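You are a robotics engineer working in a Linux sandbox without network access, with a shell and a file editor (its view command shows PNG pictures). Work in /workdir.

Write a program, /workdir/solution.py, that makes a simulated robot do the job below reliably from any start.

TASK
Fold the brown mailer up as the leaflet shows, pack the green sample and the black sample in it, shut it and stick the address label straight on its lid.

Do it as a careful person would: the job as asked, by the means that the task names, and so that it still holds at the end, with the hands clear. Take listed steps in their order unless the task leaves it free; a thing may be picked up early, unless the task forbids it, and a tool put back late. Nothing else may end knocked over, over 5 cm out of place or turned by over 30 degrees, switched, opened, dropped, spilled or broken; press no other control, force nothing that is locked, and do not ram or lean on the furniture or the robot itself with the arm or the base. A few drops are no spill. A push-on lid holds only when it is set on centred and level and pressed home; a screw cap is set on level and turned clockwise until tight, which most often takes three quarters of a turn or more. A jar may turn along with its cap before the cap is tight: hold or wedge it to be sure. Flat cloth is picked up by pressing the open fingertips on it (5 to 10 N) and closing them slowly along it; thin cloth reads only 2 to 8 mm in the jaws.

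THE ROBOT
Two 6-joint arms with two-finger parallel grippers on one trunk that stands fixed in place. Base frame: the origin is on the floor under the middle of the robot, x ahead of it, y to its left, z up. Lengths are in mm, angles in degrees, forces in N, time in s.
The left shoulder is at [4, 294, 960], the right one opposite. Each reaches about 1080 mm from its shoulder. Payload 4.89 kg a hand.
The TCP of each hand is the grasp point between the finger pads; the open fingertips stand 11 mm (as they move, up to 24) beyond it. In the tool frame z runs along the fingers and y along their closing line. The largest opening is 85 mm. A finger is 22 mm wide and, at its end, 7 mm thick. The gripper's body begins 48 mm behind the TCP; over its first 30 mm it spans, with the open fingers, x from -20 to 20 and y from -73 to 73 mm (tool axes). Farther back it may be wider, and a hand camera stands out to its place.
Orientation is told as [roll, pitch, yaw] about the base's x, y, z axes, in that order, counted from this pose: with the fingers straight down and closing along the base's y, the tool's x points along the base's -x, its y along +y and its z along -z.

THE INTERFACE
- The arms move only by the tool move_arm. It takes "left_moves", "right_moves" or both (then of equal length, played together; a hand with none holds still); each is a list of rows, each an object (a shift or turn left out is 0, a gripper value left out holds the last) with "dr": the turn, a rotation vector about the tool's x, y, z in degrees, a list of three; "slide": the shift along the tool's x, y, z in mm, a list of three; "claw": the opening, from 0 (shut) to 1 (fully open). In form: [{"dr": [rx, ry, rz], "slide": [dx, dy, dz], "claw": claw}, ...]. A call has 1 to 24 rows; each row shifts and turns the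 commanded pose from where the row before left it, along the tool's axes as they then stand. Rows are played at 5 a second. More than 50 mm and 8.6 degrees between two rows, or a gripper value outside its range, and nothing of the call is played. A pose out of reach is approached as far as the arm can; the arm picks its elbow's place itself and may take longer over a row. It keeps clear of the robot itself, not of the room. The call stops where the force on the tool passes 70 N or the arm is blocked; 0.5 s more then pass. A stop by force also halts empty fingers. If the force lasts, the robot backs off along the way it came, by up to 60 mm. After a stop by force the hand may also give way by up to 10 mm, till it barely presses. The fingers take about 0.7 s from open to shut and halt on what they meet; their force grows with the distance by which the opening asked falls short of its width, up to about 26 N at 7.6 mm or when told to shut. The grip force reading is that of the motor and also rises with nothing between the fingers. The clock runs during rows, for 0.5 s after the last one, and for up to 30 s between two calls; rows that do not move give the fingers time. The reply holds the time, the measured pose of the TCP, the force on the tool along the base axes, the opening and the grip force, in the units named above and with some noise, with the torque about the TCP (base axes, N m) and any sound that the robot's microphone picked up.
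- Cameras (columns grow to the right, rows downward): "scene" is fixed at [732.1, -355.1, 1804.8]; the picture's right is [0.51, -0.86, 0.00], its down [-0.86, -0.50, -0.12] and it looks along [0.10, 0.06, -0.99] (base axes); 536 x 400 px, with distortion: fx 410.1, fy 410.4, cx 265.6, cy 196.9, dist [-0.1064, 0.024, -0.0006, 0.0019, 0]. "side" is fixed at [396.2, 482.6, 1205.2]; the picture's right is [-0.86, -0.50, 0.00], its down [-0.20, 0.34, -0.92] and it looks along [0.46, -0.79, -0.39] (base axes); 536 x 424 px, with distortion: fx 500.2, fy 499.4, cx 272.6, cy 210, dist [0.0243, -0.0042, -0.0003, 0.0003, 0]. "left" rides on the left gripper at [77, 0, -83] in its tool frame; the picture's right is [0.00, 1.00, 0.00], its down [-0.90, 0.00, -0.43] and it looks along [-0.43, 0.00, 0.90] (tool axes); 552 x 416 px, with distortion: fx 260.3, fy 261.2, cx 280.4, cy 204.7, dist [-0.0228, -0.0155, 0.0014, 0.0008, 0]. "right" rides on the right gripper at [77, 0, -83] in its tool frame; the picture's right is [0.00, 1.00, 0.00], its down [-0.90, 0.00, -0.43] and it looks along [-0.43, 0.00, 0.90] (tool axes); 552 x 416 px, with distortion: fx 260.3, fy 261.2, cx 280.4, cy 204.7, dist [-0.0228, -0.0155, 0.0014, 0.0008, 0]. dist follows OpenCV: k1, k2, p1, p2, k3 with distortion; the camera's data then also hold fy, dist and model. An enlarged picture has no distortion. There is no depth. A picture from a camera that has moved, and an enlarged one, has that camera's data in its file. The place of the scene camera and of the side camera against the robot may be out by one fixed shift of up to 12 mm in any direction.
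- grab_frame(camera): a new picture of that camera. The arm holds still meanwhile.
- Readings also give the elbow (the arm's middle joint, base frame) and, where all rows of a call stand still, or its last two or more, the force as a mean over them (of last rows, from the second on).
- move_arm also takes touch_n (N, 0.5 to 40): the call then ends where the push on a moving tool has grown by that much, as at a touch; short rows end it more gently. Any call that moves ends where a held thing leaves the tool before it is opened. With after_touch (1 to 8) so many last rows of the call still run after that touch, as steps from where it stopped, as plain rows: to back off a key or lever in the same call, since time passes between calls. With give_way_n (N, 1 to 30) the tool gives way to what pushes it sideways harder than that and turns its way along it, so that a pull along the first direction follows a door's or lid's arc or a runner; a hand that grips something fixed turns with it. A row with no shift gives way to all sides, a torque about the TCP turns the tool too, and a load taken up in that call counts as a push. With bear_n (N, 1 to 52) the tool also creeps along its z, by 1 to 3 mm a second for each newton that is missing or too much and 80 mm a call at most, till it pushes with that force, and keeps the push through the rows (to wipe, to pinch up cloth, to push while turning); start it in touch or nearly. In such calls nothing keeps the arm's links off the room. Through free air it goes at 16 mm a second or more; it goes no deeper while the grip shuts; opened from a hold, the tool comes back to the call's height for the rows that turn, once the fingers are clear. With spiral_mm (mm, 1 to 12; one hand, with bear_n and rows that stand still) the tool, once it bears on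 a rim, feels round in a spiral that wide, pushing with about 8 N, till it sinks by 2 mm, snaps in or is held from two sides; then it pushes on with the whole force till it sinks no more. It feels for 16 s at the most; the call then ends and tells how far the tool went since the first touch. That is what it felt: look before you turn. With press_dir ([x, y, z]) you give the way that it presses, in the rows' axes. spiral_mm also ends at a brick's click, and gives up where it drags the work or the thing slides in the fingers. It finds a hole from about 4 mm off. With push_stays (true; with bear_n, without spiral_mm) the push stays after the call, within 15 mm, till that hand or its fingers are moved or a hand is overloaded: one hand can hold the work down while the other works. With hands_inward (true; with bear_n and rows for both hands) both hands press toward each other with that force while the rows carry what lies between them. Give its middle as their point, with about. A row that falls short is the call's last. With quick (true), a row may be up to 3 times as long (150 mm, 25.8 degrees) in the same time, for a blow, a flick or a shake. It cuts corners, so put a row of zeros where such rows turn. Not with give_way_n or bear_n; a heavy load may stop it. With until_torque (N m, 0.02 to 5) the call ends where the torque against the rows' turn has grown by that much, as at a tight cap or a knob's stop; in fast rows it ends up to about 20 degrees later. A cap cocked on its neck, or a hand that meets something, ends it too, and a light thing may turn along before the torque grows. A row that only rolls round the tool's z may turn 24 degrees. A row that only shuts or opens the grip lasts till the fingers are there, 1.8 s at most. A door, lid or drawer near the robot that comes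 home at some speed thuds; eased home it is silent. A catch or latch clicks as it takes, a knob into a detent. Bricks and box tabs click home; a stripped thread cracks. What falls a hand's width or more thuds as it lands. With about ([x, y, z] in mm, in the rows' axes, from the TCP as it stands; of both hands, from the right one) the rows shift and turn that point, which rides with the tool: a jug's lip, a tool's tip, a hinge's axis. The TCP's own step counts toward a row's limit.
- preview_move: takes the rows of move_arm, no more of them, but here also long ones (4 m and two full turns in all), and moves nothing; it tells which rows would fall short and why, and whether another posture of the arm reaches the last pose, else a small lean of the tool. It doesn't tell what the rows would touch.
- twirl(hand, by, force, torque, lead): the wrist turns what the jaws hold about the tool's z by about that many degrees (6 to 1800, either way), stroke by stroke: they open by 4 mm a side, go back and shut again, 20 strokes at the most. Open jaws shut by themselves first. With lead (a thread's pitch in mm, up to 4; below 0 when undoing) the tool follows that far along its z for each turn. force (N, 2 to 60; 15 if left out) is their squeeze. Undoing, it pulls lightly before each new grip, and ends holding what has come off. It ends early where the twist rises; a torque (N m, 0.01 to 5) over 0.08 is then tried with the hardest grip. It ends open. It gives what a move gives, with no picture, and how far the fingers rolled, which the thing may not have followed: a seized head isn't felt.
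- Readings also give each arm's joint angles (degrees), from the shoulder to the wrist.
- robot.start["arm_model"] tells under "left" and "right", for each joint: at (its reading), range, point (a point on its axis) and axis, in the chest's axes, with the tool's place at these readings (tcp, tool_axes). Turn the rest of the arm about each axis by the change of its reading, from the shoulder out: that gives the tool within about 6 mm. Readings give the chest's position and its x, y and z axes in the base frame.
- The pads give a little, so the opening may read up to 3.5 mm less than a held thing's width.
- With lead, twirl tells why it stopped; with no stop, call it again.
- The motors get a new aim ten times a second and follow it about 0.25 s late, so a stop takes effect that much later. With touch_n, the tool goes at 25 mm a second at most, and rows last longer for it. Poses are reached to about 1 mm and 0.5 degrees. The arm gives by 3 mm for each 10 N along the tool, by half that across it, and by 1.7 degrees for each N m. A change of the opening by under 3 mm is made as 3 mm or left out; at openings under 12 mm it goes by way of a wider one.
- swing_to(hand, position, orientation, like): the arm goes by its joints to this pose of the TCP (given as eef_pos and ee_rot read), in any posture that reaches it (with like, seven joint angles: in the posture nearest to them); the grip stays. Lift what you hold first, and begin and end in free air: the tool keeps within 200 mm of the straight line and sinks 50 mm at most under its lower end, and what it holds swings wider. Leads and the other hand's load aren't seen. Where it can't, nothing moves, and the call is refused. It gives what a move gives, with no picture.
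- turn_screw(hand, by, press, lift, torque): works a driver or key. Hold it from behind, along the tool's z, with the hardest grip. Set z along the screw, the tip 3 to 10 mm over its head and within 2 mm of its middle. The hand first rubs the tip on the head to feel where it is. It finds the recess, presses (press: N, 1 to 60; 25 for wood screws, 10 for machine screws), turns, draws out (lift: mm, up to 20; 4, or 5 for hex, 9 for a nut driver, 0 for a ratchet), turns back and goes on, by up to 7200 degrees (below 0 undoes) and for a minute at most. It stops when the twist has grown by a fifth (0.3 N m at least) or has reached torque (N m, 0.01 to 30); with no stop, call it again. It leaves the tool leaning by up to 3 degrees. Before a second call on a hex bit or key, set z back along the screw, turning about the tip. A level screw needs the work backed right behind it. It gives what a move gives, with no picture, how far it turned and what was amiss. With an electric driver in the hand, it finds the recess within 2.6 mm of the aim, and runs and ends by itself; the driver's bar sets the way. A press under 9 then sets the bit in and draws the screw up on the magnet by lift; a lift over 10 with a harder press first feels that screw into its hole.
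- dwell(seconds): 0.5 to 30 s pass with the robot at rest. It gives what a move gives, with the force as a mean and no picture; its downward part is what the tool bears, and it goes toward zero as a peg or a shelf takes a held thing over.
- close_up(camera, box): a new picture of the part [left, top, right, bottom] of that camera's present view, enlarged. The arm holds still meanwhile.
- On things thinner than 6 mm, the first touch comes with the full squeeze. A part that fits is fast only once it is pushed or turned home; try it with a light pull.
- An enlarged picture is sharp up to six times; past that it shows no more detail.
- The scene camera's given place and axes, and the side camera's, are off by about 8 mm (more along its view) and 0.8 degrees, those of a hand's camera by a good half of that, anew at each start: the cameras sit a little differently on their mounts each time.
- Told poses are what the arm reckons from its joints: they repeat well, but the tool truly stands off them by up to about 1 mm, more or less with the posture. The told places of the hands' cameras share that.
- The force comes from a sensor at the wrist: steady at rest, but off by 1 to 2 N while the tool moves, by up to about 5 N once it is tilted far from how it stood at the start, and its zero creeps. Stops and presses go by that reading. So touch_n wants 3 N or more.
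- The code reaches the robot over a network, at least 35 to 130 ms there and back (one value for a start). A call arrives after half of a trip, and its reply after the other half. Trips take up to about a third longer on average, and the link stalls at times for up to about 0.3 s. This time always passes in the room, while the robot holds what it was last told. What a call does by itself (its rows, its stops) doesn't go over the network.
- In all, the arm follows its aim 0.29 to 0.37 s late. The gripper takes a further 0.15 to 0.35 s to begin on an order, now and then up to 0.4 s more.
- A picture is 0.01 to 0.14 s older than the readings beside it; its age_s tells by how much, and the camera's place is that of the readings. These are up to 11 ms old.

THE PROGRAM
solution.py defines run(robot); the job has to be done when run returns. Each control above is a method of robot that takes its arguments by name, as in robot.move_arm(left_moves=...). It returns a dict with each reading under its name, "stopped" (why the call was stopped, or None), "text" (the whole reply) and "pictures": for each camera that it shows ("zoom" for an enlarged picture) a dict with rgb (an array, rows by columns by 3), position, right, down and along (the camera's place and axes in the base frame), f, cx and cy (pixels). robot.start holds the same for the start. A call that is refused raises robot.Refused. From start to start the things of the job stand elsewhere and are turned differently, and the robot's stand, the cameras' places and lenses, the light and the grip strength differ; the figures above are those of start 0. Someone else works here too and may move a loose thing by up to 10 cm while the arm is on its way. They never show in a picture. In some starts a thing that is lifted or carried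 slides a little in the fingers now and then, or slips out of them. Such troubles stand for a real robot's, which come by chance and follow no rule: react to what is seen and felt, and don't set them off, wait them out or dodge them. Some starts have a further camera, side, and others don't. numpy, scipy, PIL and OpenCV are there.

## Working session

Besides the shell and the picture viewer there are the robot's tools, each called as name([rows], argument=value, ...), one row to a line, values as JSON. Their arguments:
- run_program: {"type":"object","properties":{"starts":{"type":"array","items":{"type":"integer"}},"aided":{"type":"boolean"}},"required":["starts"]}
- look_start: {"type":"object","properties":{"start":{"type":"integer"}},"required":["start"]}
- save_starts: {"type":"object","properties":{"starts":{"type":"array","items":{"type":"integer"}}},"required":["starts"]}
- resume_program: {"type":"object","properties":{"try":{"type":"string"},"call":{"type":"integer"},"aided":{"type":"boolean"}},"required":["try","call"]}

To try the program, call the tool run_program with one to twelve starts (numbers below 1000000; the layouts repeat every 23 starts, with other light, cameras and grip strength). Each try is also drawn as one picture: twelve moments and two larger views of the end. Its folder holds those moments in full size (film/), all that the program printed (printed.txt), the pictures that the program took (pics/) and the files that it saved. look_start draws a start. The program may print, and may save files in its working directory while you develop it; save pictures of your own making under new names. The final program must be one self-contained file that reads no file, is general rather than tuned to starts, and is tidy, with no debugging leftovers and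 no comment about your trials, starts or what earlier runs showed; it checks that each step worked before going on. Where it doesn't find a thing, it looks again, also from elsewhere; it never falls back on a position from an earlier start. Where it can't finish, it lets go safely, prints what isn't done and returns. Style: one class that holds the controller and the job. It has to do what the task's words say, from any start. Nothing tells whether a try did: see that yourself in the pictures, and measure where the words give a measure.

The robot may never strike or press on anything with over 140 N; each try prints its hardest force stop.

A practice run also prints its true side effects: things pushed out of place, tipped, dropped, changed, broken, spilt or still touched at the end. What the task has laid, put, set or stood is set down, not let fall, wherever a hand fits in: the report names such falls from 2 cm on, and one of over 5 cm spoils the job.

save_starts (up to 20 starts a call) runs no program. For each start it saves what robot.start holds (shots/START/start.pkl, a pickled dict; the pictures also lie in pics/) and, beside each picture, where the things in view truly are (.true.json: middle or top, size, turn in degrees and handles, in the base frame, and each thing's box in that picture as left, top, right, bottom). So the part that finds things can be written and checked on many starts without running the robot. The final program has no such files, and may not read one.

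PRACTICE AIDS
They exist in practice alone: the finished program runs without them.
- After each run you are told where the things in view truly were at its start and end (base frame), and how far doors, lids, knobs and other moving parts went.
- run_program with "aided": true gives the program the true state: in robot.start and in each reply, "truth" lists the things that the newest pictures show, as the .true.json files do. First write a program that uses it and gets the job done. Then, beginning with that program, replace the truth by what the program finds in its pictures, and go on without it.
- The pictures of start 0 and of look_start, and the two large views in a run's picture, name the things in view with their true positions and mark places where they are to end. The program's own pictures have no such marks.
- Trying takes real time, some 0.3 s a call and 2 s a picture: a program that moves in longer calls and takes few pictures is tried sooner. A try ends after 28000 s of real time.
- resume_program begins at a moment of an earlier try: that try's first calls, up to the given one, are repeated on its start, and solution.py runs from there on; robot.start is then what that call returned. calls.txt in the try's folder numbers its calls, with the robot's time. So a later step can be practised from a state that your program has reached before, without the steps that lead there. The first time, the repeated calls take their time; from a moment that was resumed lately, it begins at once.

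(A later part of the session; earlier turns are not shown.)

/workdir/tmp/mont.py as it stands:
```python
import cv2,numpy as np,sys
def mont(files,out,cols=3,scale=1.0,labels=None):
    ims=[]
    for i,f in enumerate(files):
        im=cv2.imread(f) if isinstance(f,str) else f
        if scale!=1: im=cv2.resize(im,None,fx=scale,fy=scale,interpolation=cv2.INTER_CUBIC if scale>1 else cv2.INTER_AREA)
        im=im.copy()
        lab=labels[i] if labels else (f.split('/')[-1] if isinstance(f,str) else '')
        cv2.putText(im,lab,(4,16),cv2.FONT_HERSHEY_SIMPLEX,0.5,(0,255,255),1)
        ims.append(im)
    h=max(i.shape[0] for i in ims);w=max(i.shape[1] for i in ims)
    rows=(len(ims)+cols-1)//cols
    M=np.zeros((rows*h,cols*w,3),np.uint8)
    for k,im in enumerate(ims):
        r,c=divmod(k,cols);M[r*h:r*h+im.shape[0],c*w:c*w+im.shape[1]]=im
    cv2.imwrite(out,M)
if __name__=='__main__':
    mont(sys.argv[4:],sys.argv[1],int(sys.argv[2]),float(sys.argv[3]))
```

View /workdir/tmp/a.png

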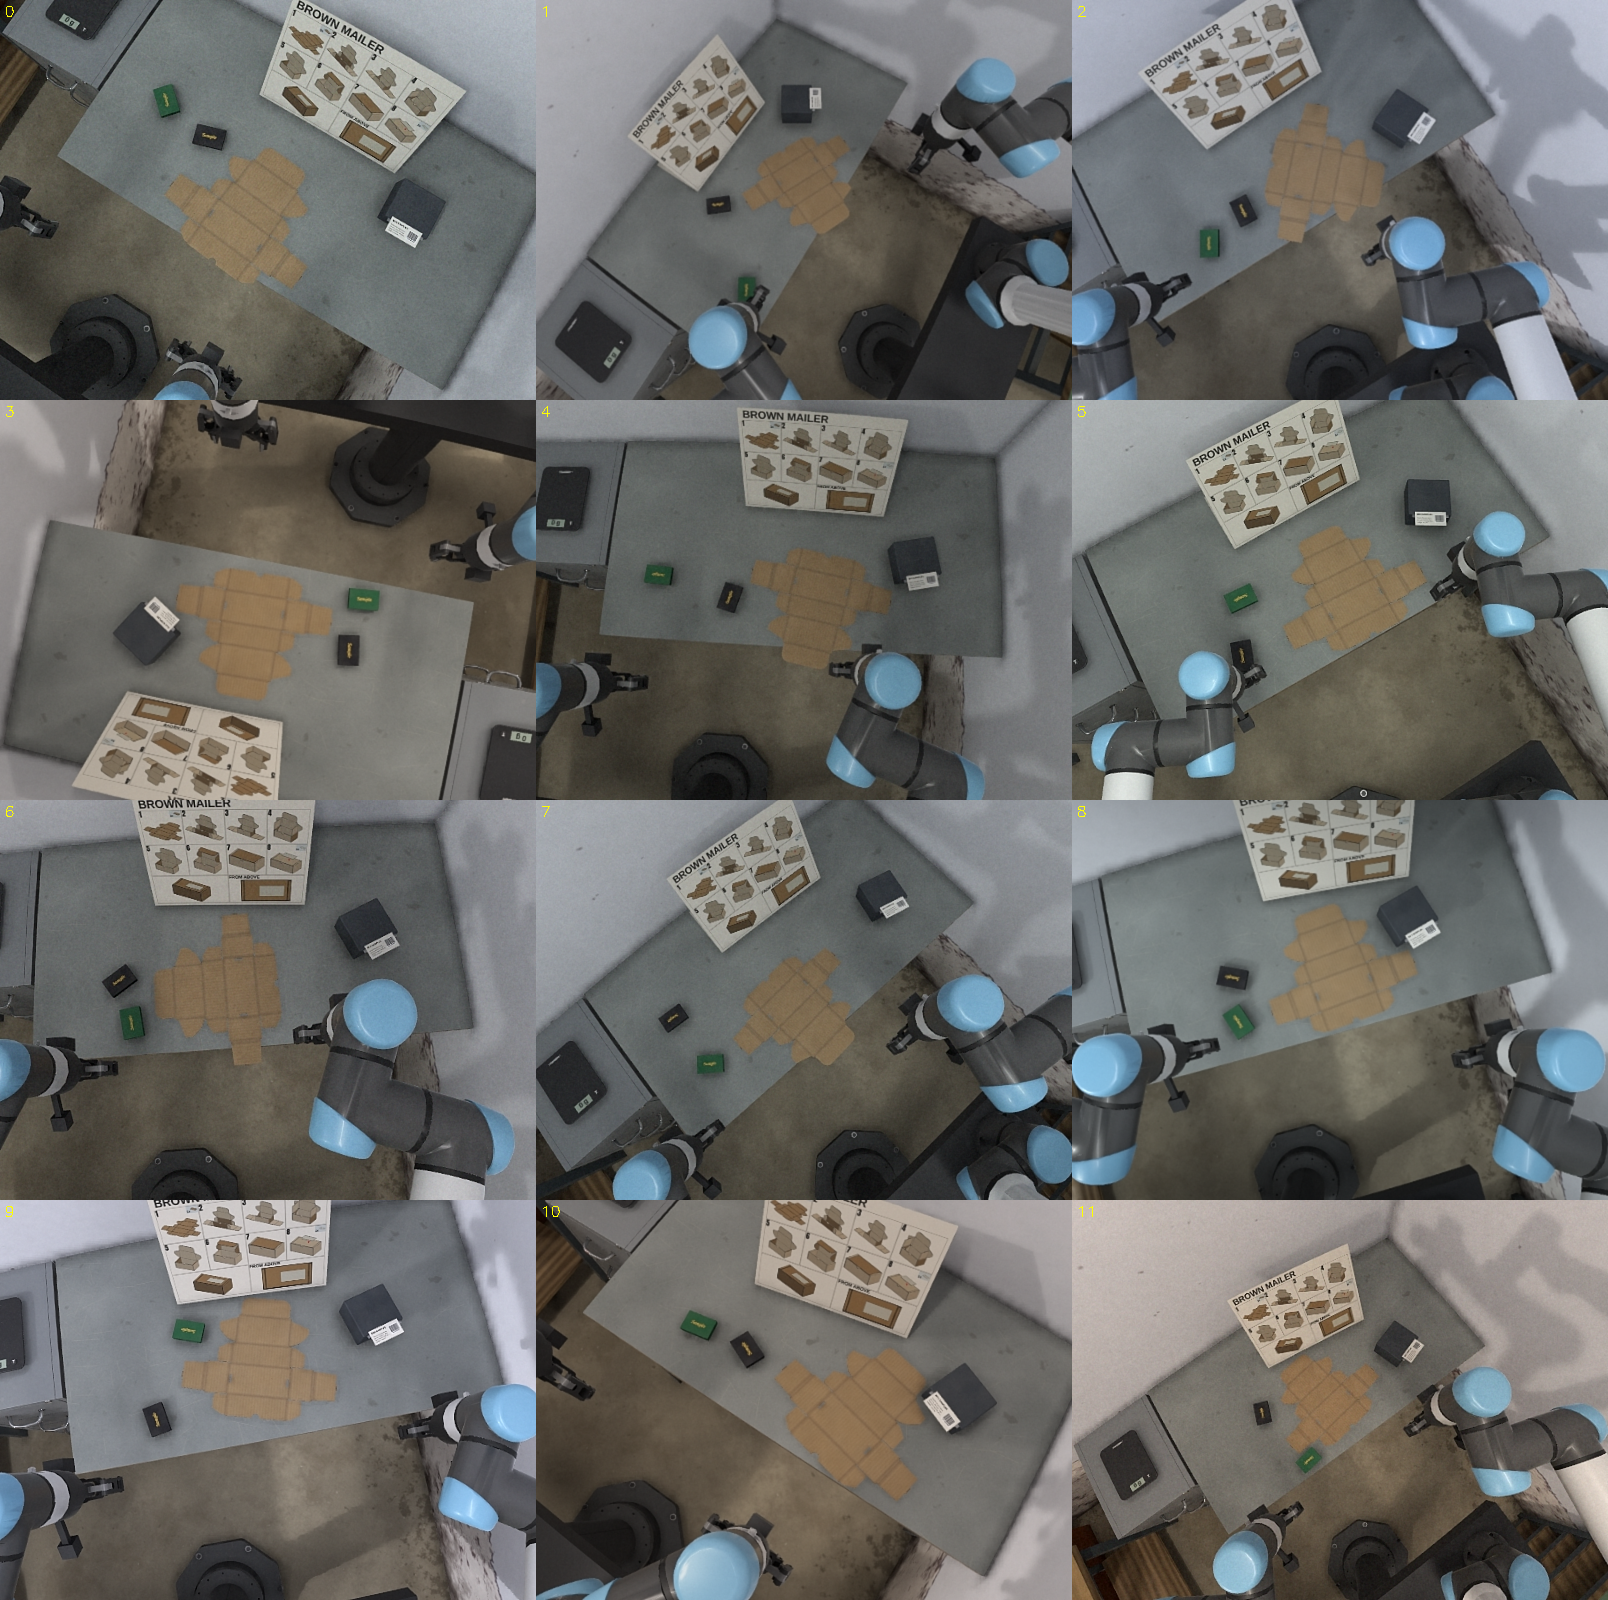

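View /workdir/tmp/b.png

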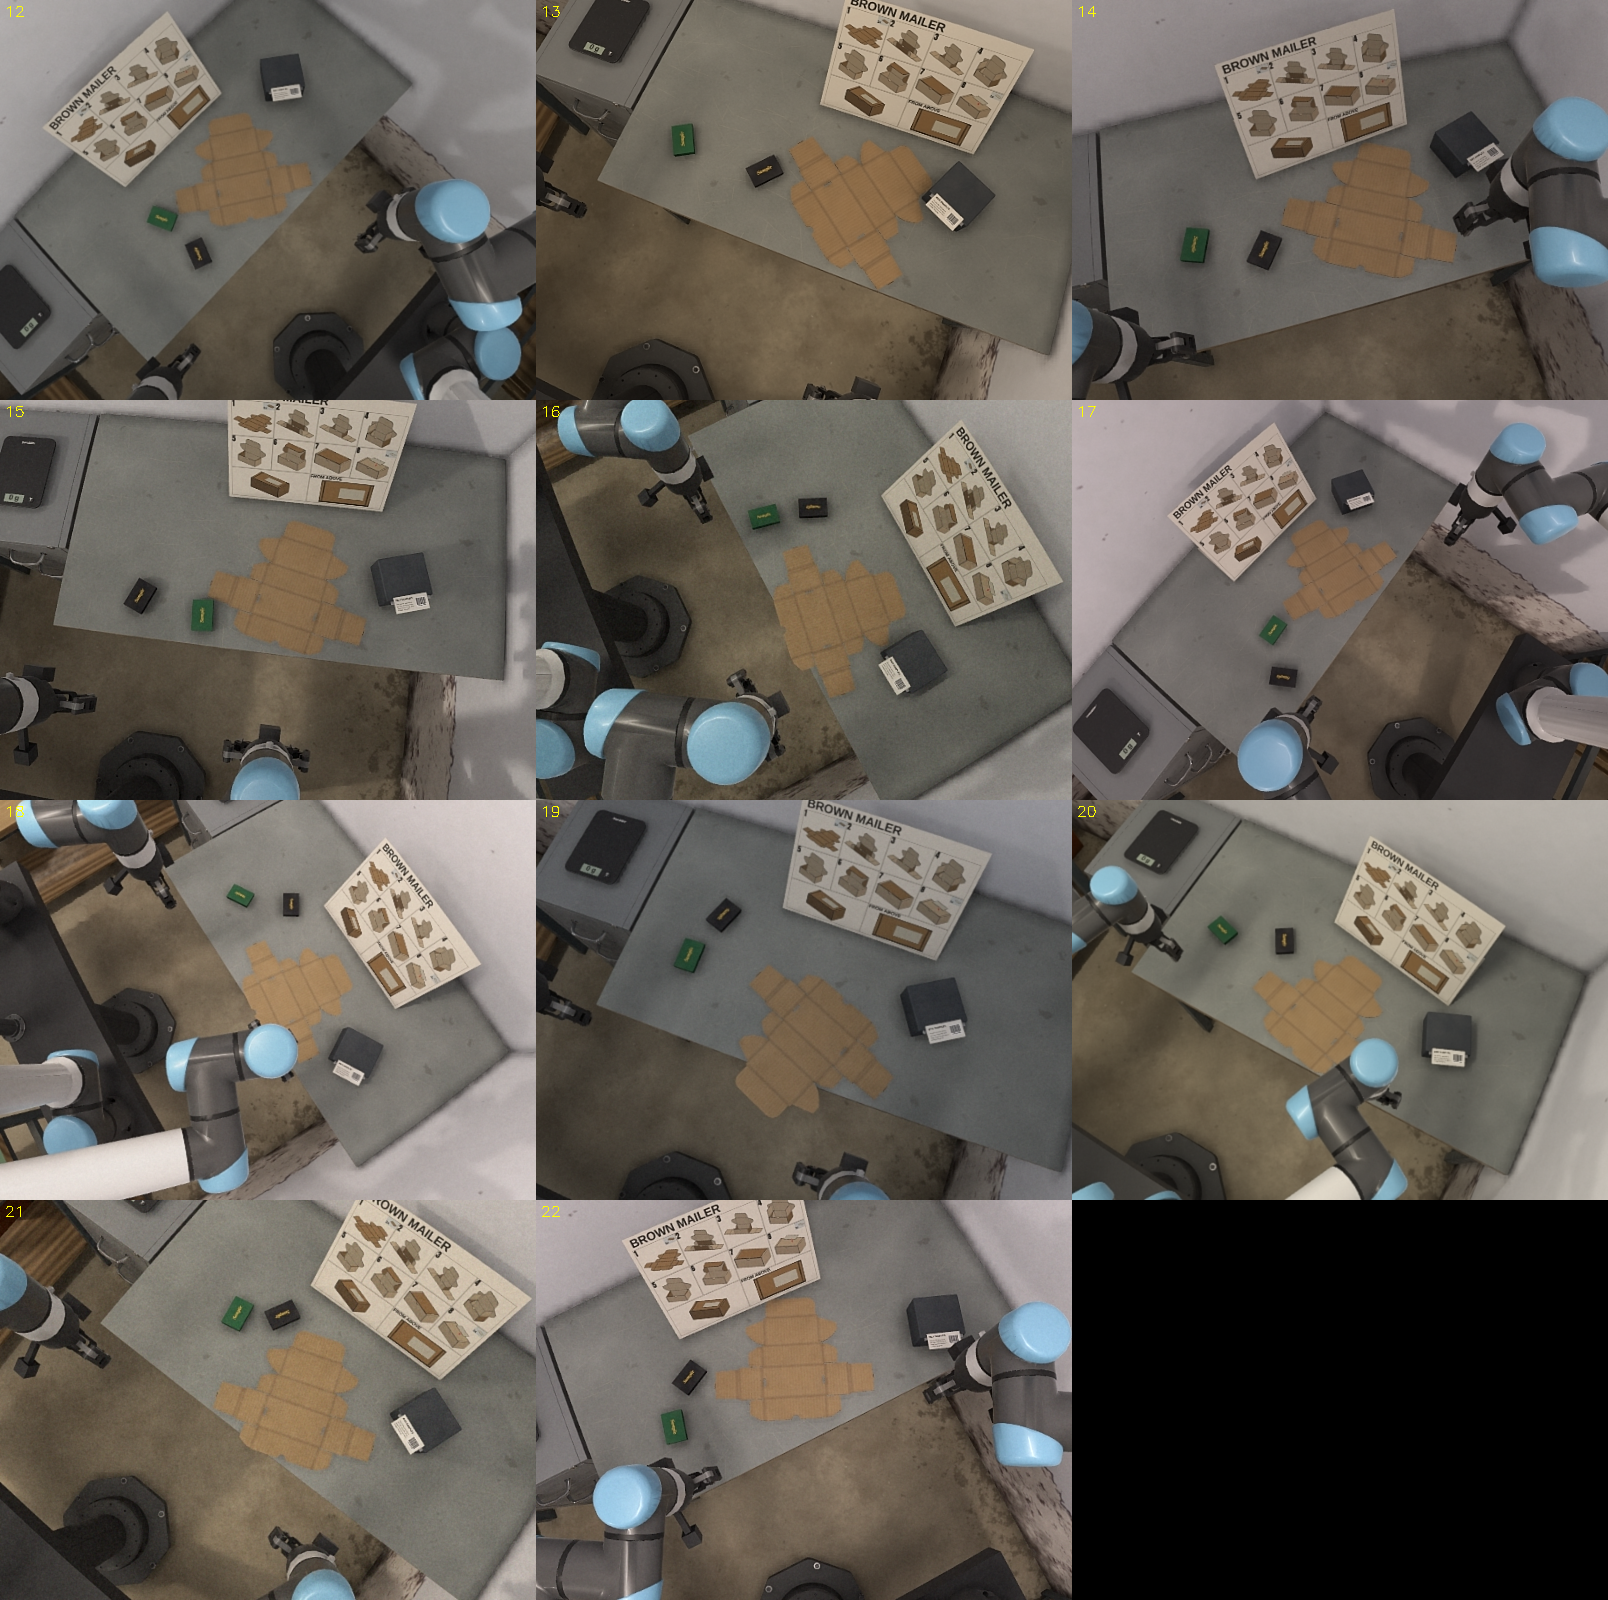

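```bash
cd /workdir; cat > solution.py <<'E'
import numpy as np, cv2, pickle
def run(robot):
    def z(cam,box,name):
        r=robot.close_up(camera=cam,box=box)
        p=r['pictures']['zoom']
        print(name,{k:(v if k!='rgb' else v.shape) for k,v in p.items()})
        print(r['text'])
        cv2.imwrite(name+'.png',p['rgb'][:,:,::-1])
    z('scene',[195,0,380,125],'leaf')
    for i in range(4):
        z('scene',[200+i*42,15,250+i*42,90],'leaf%d'%i)
    z('scene',[200,70,360,120],'leafb')
    z('scene',[210,140,365,280],'blank')
    z('scene',[340,125,420,200],'feeder')
    print([k for k in robot.start], robot.start.get('truth'))
    print(dir(robot))
E
python3 - <<'E'
import json
for c in ['scene','side','left','right']:
    for t in json.load(open(f'/workdir/shots/4/pics/000_{c}.true.json'))['things']: print(c,t)
E
```

```text
scene {'name': 'brown mailer', 'centre': [830.0, -401.0, 731.0], 'size': [166.0, 83.0, 3.0], 'yaw': 80.0, 'tilt': 0, 'foot_top_z': [730.0, 733.0], 'box': [254, 167, 316, 207]}
scene {'name': 'green sample', 'centre': [839.0, 83.0, 738.0], 'size': [80.0, 54.0, 17.0], 'yaw': 87.0, 'tilt': 0, 'foot_top_z': [730.0, 747.0], 'box': [108, 164, 138, 185]}
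scene {'name': 'brown mailer inside', 'top': [826.0, -401.0, 733.0], 'size': [122.0, 56.0], 'yaw': 80.0}
scene {'name': 'black sample', 'centre': [783.0, -138.0, 738.0], 'size': [80.0, 54.0, 17.0], 'yaw': -15.0, 'tilt': 0, 'foot_top_z': [730.0, 747.0], 'box': [180, 182, 207, 213]}
scene {'name': 'address label', 'centre': [849.0, -677.0, 806.0], 'size': [85.0, 40.0, 0.0], 'yaw': -78.0, 'tilt': 0, 'foot_top_z': [805.0, 806.0], 'box': [370, 172, 403, 191]}
scene {'name': 'brown mailer left lid wing', 'centre': [677.0, -469.0, 731.0], 'handles': [[666.0, -488.0, 731.0]], 'moves': 'turns', 'axis': [-0.98, 0.17, 0.0], 'pivot': [681.0, -448.0, 731.0], 'now': 0.0, 'shut_open': [90.0, 0.0], 'box': [296, 227, 316, 251]}
scene {'name': 'brown mailer tuck flap', 'centre': [627.0, -366.0, 731.0], 'handles': [[610.0, -362.0, 731.0]], 'moves': 'turns', 'axis': [0.17, 0.98, 0.0], 'pivot': [653.0, -370.0, 731.0], 'now': -0.0, 'shut_open': [90.0, 0.0], 'box': [246, 242, 294, 270]}
scene {'name': 'brown mailer left back ear', 'centre': [745.0, -485.0, 731.0], 'handles': [[747.0, -498.0, 731.0]], 'moves': 'turns', 'axis': [-0.98, 0.17, 0.0], 'pivot': [746.0, -468.0, 731.0], 'now': 0.0, 'shut_open': [90.0, 0.0], 'box': [305, 208, 320, 227]}
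scene {'name': 'brown mailer lid', 'centre': [692.0, -377.0, 731.0], 'moves': 'turns', 'axis': [0.17, 0.98, 0.0], 'pivot': [731.0, -384.0, 731.0], 'now': -0.0, 'shut_open': [90.0, 0.0], 'box': [247, 215, 302, 253]}
scene {'name': 'brown mailer back wall', 'centre': [760.0, -389.0, 731.0], 'moves': 'turns', 'axis': [0.17, 0.98, 0.0], 'pivot': [790.0, -394.0, 731.0], 'now': -0.0, 'shut_open': [90.0, 0.0], 'box': [250, 194, 309, 227]}
scene {'name': 'brown mailer left outer wall', 'centre': [811.0, -513.0, 731.0], 'moves': 'turns', 'axis': [-0.98, 0.17, 0.0], 'pivot': [816.0, -483.0, 731.0], 'now': -0.0, 'shut_open': [90.0, 0.0], 'box': [310, 180, 336, 212]}
scene {'name': 'brown mailer left wall top', 'centre': [805.0, -545.0, 731.0], 'moves': 'turns', 'axis': [-0.98, 0.17, 0.0], 'pivot': [806.0, -542.0, 731.0], 'now': -0.0, 'shut_open': [90.0, 0.0], 'box': [330, 185, 337, 211]}
scene {'name': 'brown mailer left inner wall', 'centre': [800.0, -576.0, 731.0], 'handles': [[796.0, -598.0, 731.0]], 'moves': 'turns', 'axis': [-0.98, 0.17, 0.0], 'pivot': [805.0, -548.0, 731.0], 'now': -0.0, 'shut_open': [90.0, 0.0], 'box': [332, 185, 356, 215]}
scene {'name': 'brown mailer right lid wing', 'centre': [709.0, -286.0, 731.0], 'handles': [[706.0, -264.0, 731.0]], 'moves': 'turns', 'axis': [0.98, -0.17, 0.0], 'pivot': [706.0, -306.0, 731.0], 'now': 0.0, 'shut_open': [90.0, 0.0], 'box': [231, 215, 253, 239]}
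scene {'name': 'brown mailer right back ear', 'centre': [779.0, -293.0, 731.0], 'handles': [[785.0, -282.0, 731.0]], 'moves': 'turns', 'axis': [0.98, -0.17, 0.0], 'pivot': [774.0, -310.0, 731.0], 'now': 0.0, 'shut_open': [90.0, 0.0], 'box': [240, 193, 255, 213]}
scene {'name': 'brown mailer left front ear', 'centre': [882.0, -510.0, 731.0], 'handles': [[876.0, -521.0, 731.0]], 'moves': 'turns', 'axis': [-0.98, 0.17, 0.0], 'pivot': [887.0, -493.0, 731.0], 'now': -0.0, 'shut_open': [90.0, 0.0], 'box': [315, 161, 330, 181]}
side {'name': 'brown mailer', 'centre': [830.0, -401.0, 731.0], 'size': [166.0, 83.0, 3.0], 'yaw': 80.0, 'tilt': 0, 'foot_top_z': [730.0, 733.0], 'box': [237, 197, 304, 235]}
side {'name': 'green sample', 'centre': [839.0, 83.0, 738.0], 'size': [80.0, 54.0, 17.0], 'yaw': 87.0, 'tilt': 0, 'foot_top_z': [730.0, 747.0], 'box': [120, 335, 187, 393]}
side {'name': 'brown mailer inside', 'top': [826.0, -401.0, 733.0], 'size': [122.0, 56.0], 'yaw': 80.0}
side {'name': 'black sample', 'centre': [783.0, -138.0, 738.0], 'size': [80.0, 54.0, 17.0], 'yaw': -15.0, 'tilt': 0, 'foot_top_z': [730.0, 747.0], 'box': [222, 263, 277, 300]}
side {'name': 'address label', 'centre': [849.0, -677.0, 806.0], 'size': [85.0, 40.0, 0.0], 'yaw': -78.0, 'tilt': 0, 'foot_top_z': [805.0, 806.0], 'box': [289, 141, 305, 151]}
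side {'name': 'brown mailer left lid wing', 'centre': [677.0, -469.0, 731.0], 'handles': [[666.0, -488.0, 731.0]], 'moves': 'turns', 'axis': [-0.98, 0.17, 0.0], 'pivot': [681.0, -448.0, 731.0], 'now': 0.0, 'shut_open': [90.0, 0.0], 'box': [326, 207, 354, 219]}
side {'name': 'brown mailer tuck flap', 'centre': [627.0, -366.0, 731.0], 'handles': [[610.0, -362.0, 731.0]], 'moves': 'turns', 'axis': [0.17, 0.98, 0.0], 'pivot': [653.0, -370.0, 731.0], 'now': -0.0, 'shut_open': [90.0, 0.0], 'box': [334, 221, 377, 254]}
side {'name': 'brown mailer left back ear', 'centre': [745.0, -485.0, 731.0], 'handles': [[747.0, -498.0, 731.0]], 'moves': 'turns', 'axis': [-0.98, 0.17, 0.0], 'pivot': [746.0, -468.0, 731.0], 'now': 0.0, 'shut_open': [90.0, 0.0], 'box': [304, 199, 326, 210]}
side {'name': 'brown mailer lid', 'centre': [692.0, -377.0, 731.0], 'moves': 'turns', 'axis': [0.17, 0.98, 0.0], 'pivot': [731.0, -384.0, 731.0], 'now': -0.0, 'shut_open': [90.0, 0.0], 'box': [297, 212, 357, 251]}
side {'name': 'brown mailer back wall', 'centre': [760.0, -389.0, 731.0], 'moves': 'turns', 'axis': [0.17, 0.98, 0.0], 'pivot': [790.0, -394.0, 731.0], 'now': -0.0, 'shut_open': [90.0, 0.0], 'box': [271, 205, 326, 243]}
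side {'name': 'brown mailer left outer wall', 'centre': [811.0, -513.0, 731.0], 'moves': 'turns', 'axis': [-0.98, 0.17, 0.0], 'pivot': [816.0, -483.0, 731.0], 'now': -0.0, 'shut_open': [90.0, 0.0], 'box': [273, 188, 314, 205]}
side {'name': 'brown mailer left wall top', 'centre': [805.0, -545.0, 731.0], 'moves': 'turns', 'axis': [-0.98, 0.17, 0.0], 'pivot': [806.0, -542.0, 731.0], 'now': -0.0, 'shut_open': [90.0, 0.0], 'box': [285, 188, 313, 195]}
side {'name': 'brown mailer left inner wall', 'centre': [800.0, -576.0, 731.0], 'handles': [[796.0, -598.0, 731.0]], 'moves': 'turns', 'axis': [-0.98, 0.17, 0.0], 'pivot': [805.0, -548.0, 731.0], 'now': -0.0, 'shut_open': [90.0, 0.0], 'box': [286, 180, 322, 195]}
side {'name': 'brown mailer right lid wing', 'centre': [709.0, -286.0, 731.0], 'handles': [[706.0, -264.0, 731.0]], 'moves': 'turns', 'axis': [0.98, -0.17, 0.0], 'pivot': [706.0, -306.0, 731.0], 'now': 0.0, 'shut_open': [90.0, 0.0], 'box': [296, 240, 330, 260]}
side {'name': 'brown mailer right back ear', 'centre': [779.0, -293.0, 731.0], 'handles': [[785.0, -282.0, 731.0]], 'moves': 'turns', 'axis': [0.98, -0.17, 0.0], 'pivot': [774.0, -310.0, 731.0], 'now': 0.0, 'shut_open': [90.0, 0.0], 'box': [264, 235, 295, 248]}
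side {'name': 'brown mailer left front ear', 'centre': [882.0, -510.0, 731.0], 'handles': [[876.0, -521.0, 731.0]], 'moves': 'turns', 'axis': [-0.98, 0.17, 0.0], 'pivot': [887.0, -493.0, 731.0], 'now': -0.0, 'shut_open': [90.0, 0.0], 'box': [253, 189, 277, 198]}
left {'name': 'brown mailer', 'centre': [830.0, -401.0, 731.0], 'size': [166.0, 83.0, 3.0], 'yaw': 80.0, 'tilt': 0, 'foot_top_z': [730.0, 733.0], 'box': [21, 260, 112, 306]}
left {'name': 'green sample', 'centre': [839.0, 83.0, 738.0], 'size': [80.0, 54.0, 17.0], 'yaw': 87.0, 'tilt': 0, 'foot_top_z': [730.0, 747.0], 'box': [294, 278, 341, 307]}
left {'name': 'brown mailer inside', 'top': [826.0, -401.0, 733.0], 'size': [122.0, 56.0], 'yaw': 80.0}
left {'name': 'black sample', 'centre': [783.0, -138.0, 738.0], 'size': [80.0, 54.0, 17.0], 'yaw': -15.0, 'tilt': 0, 'foot_top_z': [730.0, 747.0], 'box': [181, 245, 215, 291]}
left {'name': 'address label', 'centre': [849.0, -677.0, 806.0], 'size': [85.0, 40.0, 0.0], 'yaw': -78.0, 'tilt': 0, 'foot_top_z': [805.0, 806.0]}
left {'name': 'brown mailer left lid wing', 'centre': [677.0, -469.0, 731.0], 'handles': [[666.0, -488.0, 731.0]], 'moves': 'turns', 'axis': [-0.98, 0.17, 0.0], 'pivot': [681.0, -448.0, 731.0], 'now': 0.0, 'shut_open': [90.0, 0.0], 'box': [-14, 197, 18, 234]}
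left {'name': 'brown mailer tuck flap', 'centre': [627.0, -366.0, 731.0], 'handles': [[610.0, -362.0, 731.0]], 'moves': 'turns', 'axis': [0.17, 0.98, 0.0], 'pivot': [653.0, -370.0, 731.0], 'now': -0.0, 'shut_open': [90.0, 0.0], 'box': [5, 165, 89, 207]}
left {'name': 'brown mailer left back ear', 'centre': [745.0, -485.0, 731.0], 'handles': [[747.0, -498.0, 731.0]], 'moves': 'turns', 'axis': [-0.98, 0.17, 0.0], 'pivot': [746.0, -468.0, 731.0], 'now': 0.0, 'shut_open': [90.0, 0.0], 'box': [-1, 233, 22, 260]}
left {'name': 'brown mailer lid', 'centre': [692.0, -377.0, 731.0], 'moves': 'turns', 'axis': [0.17, 0.98, 0.0], 'pivot': [731.0, -384.0, 731.0], 'now': -0.0, 'shut_open': [90.0, 0.0], 'box': [8, 193, 98, 247]}
left {'name': 'brown mailer back wall', 'centre': [760.0, -389.0, 731.0], 'moves': 'turns', 'axis': [0.17, 0.98, 0.0], 'pivot': [790.0, -394.0, 731.0], 'now': -0.0, 'shut_open': [90.0, 0.0], 'box': [14, 234, 106, 274]}
left {'name': 'brown mailer left outer wall', 'centre': [811.0, -513.0, 731.0], 'moves': 'turns', 'axis': [-0.98, 0.17, 0.0], 'pivot': [816.0, -483.0, 731.0], 'now': -0.0, 'shut_open': [90.0, 0.0], 'box': [-8, 254, 31, 294]}
left {'name': 'brown mailer left wall top', 'centre': [805.0, -545.0, 731.0], 'moves': 'turns', 'axis': [-0.98, 0.17, 0.0], 'pivot': [806.0, -542.0, 731.0], 'now': -0.0, 'shut_open': [90.0, 0.0], 'box': [-9, 255, 4, 287]}
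left {'name': 'brown mailer left inner wall', 'centre': [800.0, -576.0, 731.0], 'handles': [[796.0, -598.0, 731.0]], 'moves': 'turns', 'axis': [-0.98, 0.17, 0.0], 'pivot': [805.0, -548.0, 731.0], 'now': -0.0, 'shut_open': [90.0, 0.0], 'box': [-32, 251, 2, 287]}
left {'name': 'brown mailer right lid wing', 'centre': [709.0, -286.0, 731.0], 'handles': [[706.0, -264.0, 731.0]], 'moves': 'turns', 'axis': [0.98, -0.17, 0.0], 'pivot': [706.0, -306.0, 731.0], 'now': 0.0, 'shut_open': [90.0, 0.0], 'box': [91, 211, 123, 246]}
left {'name': 'brown mailer right back ear', 'centre': [779.0, -293.0, 731.0], 'handles': [[785.0, -282.0, 731.0]], 'moves': 'turns', 'axis': [0.98, -0.17, 0.0], 'pivot': [774.0, -310.0, 731.0], 'now': 0.0, 'shut_open': [90.0, 0.0], 'box': [101, 249, 126, 276]}
left {'name': 'brown mailer left front ear', 'centre': [882.0, -510.0, 731.0], 'handles': [[876.0, -521.0, 731.0]], 'moves': 'turns', 'axis': [-0.98, 0.17, 0.0], 'pivot': [887.0, -493.0, 731.0], 'now': -0.0, 'shut_open': [90.0, 0.0], 'box': [17, 292, 39, 313]}
right {'name': 'brown mailer', 'centre': [830.0, -401.0, 731.0], 'size': [166.0, 83.0, 3.0], 'yaw': 80.0, 'tilt': 0, 'foot_top_z': [730.0, 733.0], 'box': [282, 255, 387, 308]}
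right {'name': 'green sample', 'centre': [839.0, 83.0, 738.0], 'size': [80.0, 54.0, 17.0], 'yaw': 87.0, 'tilt': 0, 'foot_top_z': [730.0, 747.0], 'box': [576, 268, 594, 299]}
right {'name': 'brown mailer inside', 'top': [826.0, -401.0, 733.0], 'size': [122.0, 56.0], 'yaw': 80.0}
right {'name': 'black sample', 'centre': [783.0, -138.0, 738.0], 'size': [80.0, 54.0, 17.0], 'yaw': -15.0, 'tilt': 0, 'foot_top_z': [730.0, 747.0], 'box': [476, 233, 541, 287]}
right {'name': 'address label', 'centre': [849.0, -677.0, 806.0], 'size': [85.0, 40.0, 0.0], 'yaw': -78.0, 'tilt': 0, 'foot_top_z': [805.0, 806.0], 'box': [175, 326, 184, 336]}
right {'name': 'brown mailer left lid wing', 'centre': [677.0, -469.0, 731.0], 'handles': [[666.0, -488.0, 731.0]], 'moves': 'turns', 'axis': [-0.98, 0.17, 0.0], 'pivot': [681.0, -448.0, 731.0], 'now': 0.0, 'shut_open': [90.0, 0.0], 'box': [276, 176, 317, 222]}
right {'name': 'brown mailer tuck flap', 'centre': [627.0, -366.0, 731.0], 'handles': [[610.0, -362.0, 731.0]], 'moves': 'turns', 'axis': [0.17, 0.98, 0.0], 'pivot': [653.0, -370.0, 731.0], 'now': -0.0, 'shut_open': [90.0, 0.0], 'box': [322, 134, 430, 188]}
right {'name': 'brown mailer left back ear', 'centre': [745.0, -485.0, 731.0], 'handles': [[747.0, -498.0, 731.0]], 'moves': 'turns', 'axis': [-0.98, 0.17, 0.0], 'pivot': [746.0, -468.0, 731.0], 'now': 0.0, 'shut_open': [90.0, 0.0], 'box': [270, 223, 300, 254]}
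right {'name': 'brown mailer lid', 'centre': [692.0, -377.0, 731.0], 'moves': 'turns', 'axis': [0.17, 0.98, 0.0], 'pivot': [731.0, -384.0, 731.0], 'now': -0.0, 'shut_open': [90.0, 0.0], 'box': [305, 171, 423, 238]}
right {'name': 'brown mailer back wall', 'centre': [760.0, -389.0, 731.0], 'moves': 'turns', 'axis': [0.17, 0.98, 0.0], 'pivot': [790.0, -394.0, 731.0], 'now': -0.0, 'shut_open': [90.0, 0.0], 'box': [292, 222, 407, 270]}
right {'name': 'brown mailer left outer wall', 'centre': [811.0, -513.0, 731.0], 'moves': 'turns', 'axis': [-0.98, 0.17, 0.0], 'pivot': [816.0, -483.0, 731.0], 'now': -0.0, 'shut_open': [90.0, 0.0], 'box': [246, 249, 291, 296]}
right {'name': 'brown mailer left wall top', 'centre': [805.0, -545.0, 731.0], 'moves': 'turns', 'axis': [-0.98, 0.17, 0.0], 'pivot': [806.0, -542.0, 731.0], 'now': -0.0, 'shut_open': [90.0, 0.0], 'box': [243, 250, 252, 290]}
right {'name': 'brown mailer left inner wall', 'centre': [800.0, -576.0, 731.0], 'handles': [[796.0, -598.0, 731.0]], 'moves': 'turns', 'axis': [-0.98, 0.17, 0.0], 'pivot': [805.0, -548.0, 731.0], 'now': -0.0, 'shut_open': [90.0, 0.0], 'box': [208, 246, 248, 289]}
right {'name': 'brown mailer right lid wing', 'centre': [709.0, -286.0, 731.0], 'handles': [[706.0, -264.0, 731.0]], 'moves': 'turns', 'axis': [0.98, -0.17, 0.0], 'pivot': [706.0, -306.0, 731.0], 'now': 0.0, 'shut_open': [90.0, 0.0], 'box': [402, 193, 449, 237]}
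right {'name': 'brown mailer right back ear', 'centre': [779.0, -293.0, 731.0], 'handles': [[785.0, -282.0, 731.0]], 'moves': 'turns', 'axis': [0.98, -0.17, 0.0], 'pivot': [774.0, -310.0, 731.0], 'now': 0.0, 'shut_open': [90.0, 0.0], 'box': [396, 240, 424, 271]}
right {'name': 'brown mailer left front ear', 'centre': [882.0, -510.0, 731.0], 'handles': [[876.0, -521.0, 731.0]], 'moves': 'turns', 'axis': [-0.98, 0.17, 0.0], 'pivot': [887.0, -493.0, 731.0], 'now': -0.0, 'shut_open': [90.0, 0.0], 'box': [258, 294, 283, 320]}
```

run_program(starts=[4], aided=true)

```text
start 4: the program ran to its end; ended at 0 s after 8 calls; force stops 0; side effects: none; picture: runs/003_start4/film.png
truly, at the start (base frame, mm): brown mailer middle [830.0, -401.0, 731.0], turned 80.0 degrees; green sample middle [839.0, 83.0, 738.0], turned 87.0 degrees; brown mailer inside top [826.0, -401.0, 733.0], turned 80.0 degrees; black sample middle [783.0, -138.0, 738.0], turned -15.0 degrees; address label middle [849.0, -677.0, 806.0], turned -78.0 degrees; brown mailer left lid wing middle [677.0, -469.0, 731.0], turned to 0.0 degrees (shut 90.0, open 0.0); brown mailer tuck flap middle [627.0, -366.0, 731.0], turned to -0.0 degrees (shut 90.0, open 0.0); brown mailer left back ear middle [745.0, -485.0, 731.0], turned to 0.0 degrees (shut 90.0, open 0.0); brown mailer lid middle [692.0, -377.0, 731.0], turned to -0.0 degrees (shut 90.0, open 0.0); brown mailer back wall middle [760.0, -389.0, 731.0], turned to -0.0 degrees (shut 90.0, open 0.0); brown mailer left outer wall middle [811.0, -513.0, 731.0], turned to -0.0 degrees (shut 90.0, open 0.0); brown mailer left wall top middle [805.0, -545.0, 731.0], turned to -0.0 degrees (shut 90.0, open 0.0); brown mailer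 left inner wall middle [800.0, -576.0, 731.0], turned to -0.0 degrees (shut 90.0, open 0.0); brown mailer right lid wing middle [709.0, -286.0, 731.0], turned to 0.0 degrees (shut 90.0, open 0.0); brown mailer right back ear middle [779.0, -293.0, 731.0], turned to 0.0 degrees (shut 90.0, open 0.0); brown mailer left front ear middle [882.0, -510.0, 731.0], turned to -0.0 degrees (shut 90.0, open 0.0)
truly, at the end (base frame, mm): brown mailer middle [830.0, -401.0, 731.0], turned 80.0 degrees; green sample middle [839.0, 83.0, 738.0], turned 87.0 degrees; brown mailer inside top [826.0, -401.0, 733.0], turned 80.0 degrees; black sample middle [783.0, -138.0, 738.0], turned -15.0 degrees; address label middle [849.0, -677.0, 806.0], turned -78.0 degrees; brown mailer left lid wing middle [677.0, -469.0, 731.0], turned to 0.0 degrees (shut 90.0, open 0.0); brown mailer tuck flap middle [627.0, -366.0, 731.0], turned to -0.0 degrees (shut 90.0, open 0.0); brown mailer left back ear middle [745.0, -485.0, 731.0], turned to 0.0 degrees (shut 90.0, open 0.0); brown mailer lid middle [692.0, -377.0, 731.0], turned to -0.0 degrees (shut 90.0, open 0.0); brown mailer back wall middle [760.0, -389.0, 731.0], turned to -0.0 degrees (shut 90.0, open 0.0); brown mailer left outer wall middle [811.0, -513.0, 731.0], turned to -0.0 degrees (shut 90.0, open 0.0); brown mailer left wall top middle [805.0, -545.0, 731.0], turned to -0.0 degrees (shut 90.0, open 0.0); brown mailer left inner wall middle [800.0, -576.0, 731.0], turned to -0.0 degrees (shut 90.0, open 0.0); brown mailer right lid wing middle [709.0, -286.0, 731.0], turned to 0.0 degrees (shut 90.0, open 0.0); brown mailer right back ear middle [779.0, -293.0, 731.0], turned to 0.0 degrees (shut 90.0, open 0.0); brown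 mailer left front ear middle [882.0, -510.0, 731.0], turned to -0.0 degrees (shut 90.0, open 0.0)
truly, parts that move: brown mailer left lid wing turns from 90 (shut) to 0 (open) degrees: 0 at the start, 0 to 0 on the way, 0 at the end; brown mailer tuck flap turns from 90 (shut) to 0 (open) degrees: -0 at the start, -0 to -0 on the way, -0 at the end; brown mailer left back ear turns from 90 (shut) to 0 (open) degrees: 0 at the start, 0 to 0 on the way, 0 at the end; brown mailer lid turns from 90 (shut) to 0 (open) degrees: -0 at the start, -0 to -0 on the way, -0 at the end; brown mailer back wall turns from 90 (shut) to 0 (open) degrees: -0 at the start, -0 to -0 on the way, -0 at the end; brown mailer left outer wall turns from 90 (shut) to 0 (open) degrees: -0 at the start, -0 to -0 on the way, -0 at the end; brown mailer left wall top turns from 90 (shut) to 0 (open) degrees: -0 at the start, -0 to -0 on the way, -0 at the end; brown mailer left inner wall turns from 90 (shut) to 0 (open) degrees: -0 at the start, -0 to -0 on the way, -0 at the end
610.0, -362.0, 731.0]], 'moves': 'turns', 'axis': [0.17, 0.98, 0.0], 'pivot': [653.0, -370.0, 731.0], 'now': -0.0, 'shut_open': [90.0, 0.0]}, {'name': 'brown mailer left back ear', 'centre': [745.0, -485.0, 731.0], 'handles': [[747.0, -498.0, 731.0]], 'moves': 'turns', 'axis': [-0.98, 0.17, 0.0], 'pivot': [746.0, -468.0, 731.0], 'now': 0.0, 'shut_open': [90.0, 0.0]}, {'name': 'brown mailer lid', 'centre': [692.0, -377.0, 731.0], 'moves': 'turns', 'axis': [0.17, 0.98, 0.0], 'pivot': [731.0, -384.0, 731.0], 'now': -0.0, 'shut_open': [90.0, 0.0]}, {'name': 'brown mailer back wall', 'centre': [760.0, -389.0, 731.0], 'moves': 'turns', 'axis': [0.17, 0.98, 0.0], 'pivot': [790.0, -394.0, 731.0], 'now': -0.0, 'shut_open': [90.0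, 0.0]}, {'name': 'brown mailer left outer wall', 'centre': [811.0, -513.0, 731.0], 'moves': 'turns', 'axis': [-0.98, 0.17, 0.0], 'pivot': [816.0, -483.0, 731.0], 'now': -0.0, 'shut_open': [90.0, 0.0]}, {'name': 'brown mailer left wall top', 'centre': [805.0, -545.0, 731.0], 'moves': 'turns', 'axis': [-0.98, 0.17, 0.0], 'pivot': [806.0, -542.0, 731.0], 'now': -0.0, 'shut_open': [90.0, 0.0]}, {'name': 'brown mailer left inner wall', 'centre': [800.0, -576.0, 731.0], 'handles': [[796.0, -598.0, 731.0]], 'moves': 'turns', 'axis': [-0.98, 0.17, 0.0], 'pivot': [805.0, -548.0, 731.0], 'now': -0.0, 'shut_open': [90.0, 0.0]}, {'name': 'brown mailer right lid wing', 'centre': [709.0, -286.0, 731.0], 'handles': [[706.0, -264.0, 731.0]], 'moves': 'turns', 'axis': [0.98, -0.17, 0.0], 'pivot': [706.0, -306.0, 731.0], 'now': 0.0, 'shut_open': [90.0, 0.0]}, {'name': 'brown mailer right back ear', 'centre': [779.0, -293.0, 731.0], 'handles': [[785.0, -282.0, 731.0]], 'moves': 'turns', 'axis': [0.98, -0.17, 0.0], 'pivot': [774.0, -310.0, 731.0], 'now': 0.0, 'shut_open': [90.0, 0.0]}, {'name': 'brown mailer left front ear', 'centre': [882.0, -510.0, 731.0], 'handles': [[876.0, -521.0, 731.0]], 'moves': 'turns', 'axis': [-0.98, 0.17, 0.0], 'pivot': [887.0, -493.0, 731.0], 'now': -0.0, 'shut_open': [90.0, 0.0]}]
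['Refused', '__class__', '__delattr__', '__dict__', '__dir__', '__doc__', '__eq__', '__firstlineno__', '__format__', '__ge__', '__getattr__', '__getattribute__', '__getstate__', '__gt__', '__hash__', '__init__', '__init_subclass__', '__le__', '__lt__', '__module__', '__ne__', '__new__', '__reduce__', '__reduce_ex__', '__repr__', '__setattr__', '__sizeof__', '__static_attributes__', '__str__', '__subclasshook__', '__weakref__', '_answer', '_n', 'start']
```

```bash
cd /workdir; ls runs/003_start4 runs/003_start4/*/; head -c 1500 runs/003_start4/printed.txt; cat runs/003_start4/calls.txt; cd runs/003_start4; python3 ../../tmp/mont.py ../../tmp/a.png 4 1 leaf0.png leaf1.png leaf2.png leaf3.png; python3 ../../tmp/mont.py ../../tmp/b.png 2 1 leaf.png leafb.png blank.png feeder.png
```

```text
runs/003_start4:
blank.png
calls.txt
feeder.png
film
film.png
leaf.png
leaf0.png
leaf1.png
leaf2.png
leaf3.png
leafb.png
pics
printed.txt
solution.py

runs/003_start4/film/:
00_0s.png
01_0s.png
02_0s.png
03_0s.png
04_0s.png
05_0s.png
06_0s.png
07_0s.png
08_0s.png
09_0s.png
10_0s.png
11_0s.png

runs/003_start4/pics/:
000_left.json
000_left.png
000_right.json
000_right.png
000_scene.json
000_scene.png
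000_side.json
000_side.png
001_zoom.json
001_zoom.png
002_zoom.json
002_zoom.png
003_zoom.json
003_zoom.png
004_zoom.json
004_zoom.png
005_zoom.json
005_zoom.png
006_zoom.json
006_zoom.png
007_zoom.json
007_zoom.png
008_zoom.json
008_zoom.png
leaf {'position': array([ 642.9, -363.4, 1779. ]), 'right': array([ 0.064, -0.998,  0.   ]), 'down': array([-0.9872, -0.0633, -0.1463]), 'along': array([ 0.146 ,  0.0094, -0.9892]), 'f': 1009.0, 'cx': 204.7, 'cy': 583.7, 'age_s': 0.085, 'rgb': (396, 536, 3)}
2.79 times; it has an f, cx and cy of its own
leaf0 {'position': array([ 642.9, -363.4, 1779. ]), 'right': array([ 0.064, -0.998,  0.   ]), 'down': array([-0.9872, -0.0633, -0.1463]), 'along': array([ 0.146 ,  0.0094, -0.9892]), 'f': 1798.7, 'cx': 476.0, 'cy': 931.2, 'age_s': 0.078, 'rgb': (396, 536, 3)}
4.97 times; it has an f, cx and cy of its own
leaf1 {'position': array([ 642.9, -363.4, 1779. ]), 'right': array([ 0.064, -0.998,  0.   ]), 'down': array([-0.9872, -0.0633, -0.1463]), 'along': array([ 0.146 ,  0.0094, -0.9892]), 'f': 1813.1, 'cx': 261.6, 'cy': 935.5, 'age_s': 0.062, 'rgb': (396, 536, 3)}
5.01 times; it has an f, cx and cy of its own
leaf2 {'position': array([ 642.9, -363.4, 1779. ]), 'right': array([ 0.064, -0.998,  0.   ]), 'down': array([-0.9872, -0.0633, -0.1463]), 'along': array([ 0.146 ,  0.0094, -0.9892]), 'f': 1804.8, 'cx': 46.5, 'cy': 933.0, 'age_s': 0.112, 'rgb': (396, 536, 3)}
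4.99 times; it has an f, cx and cy of its own
leaf3 {'position': array([ 642.9, -363.4, 1779. ]), 'right': array([ 0.064, -0.998,  0.   ]), 'down': array([-0.9872, -0.0633, -0.1463]), 'along': array([ 0.146 ,  0.0094, -0.9892]), 'f': 1786.6, 'cx': -164.4, 'cy': 929.0, 'age_s': 0.095, 'rgb': (396, 536, 3)}
4.94 times; it ha1 0.1 s close_up
2 0.1 s close_up
3 0.2 s close_up
4 0.2 s close_up
5 0.3 s close_up
6 0.3 s close_up
7 0.4 s close_up
8 0.4 s close_up
```

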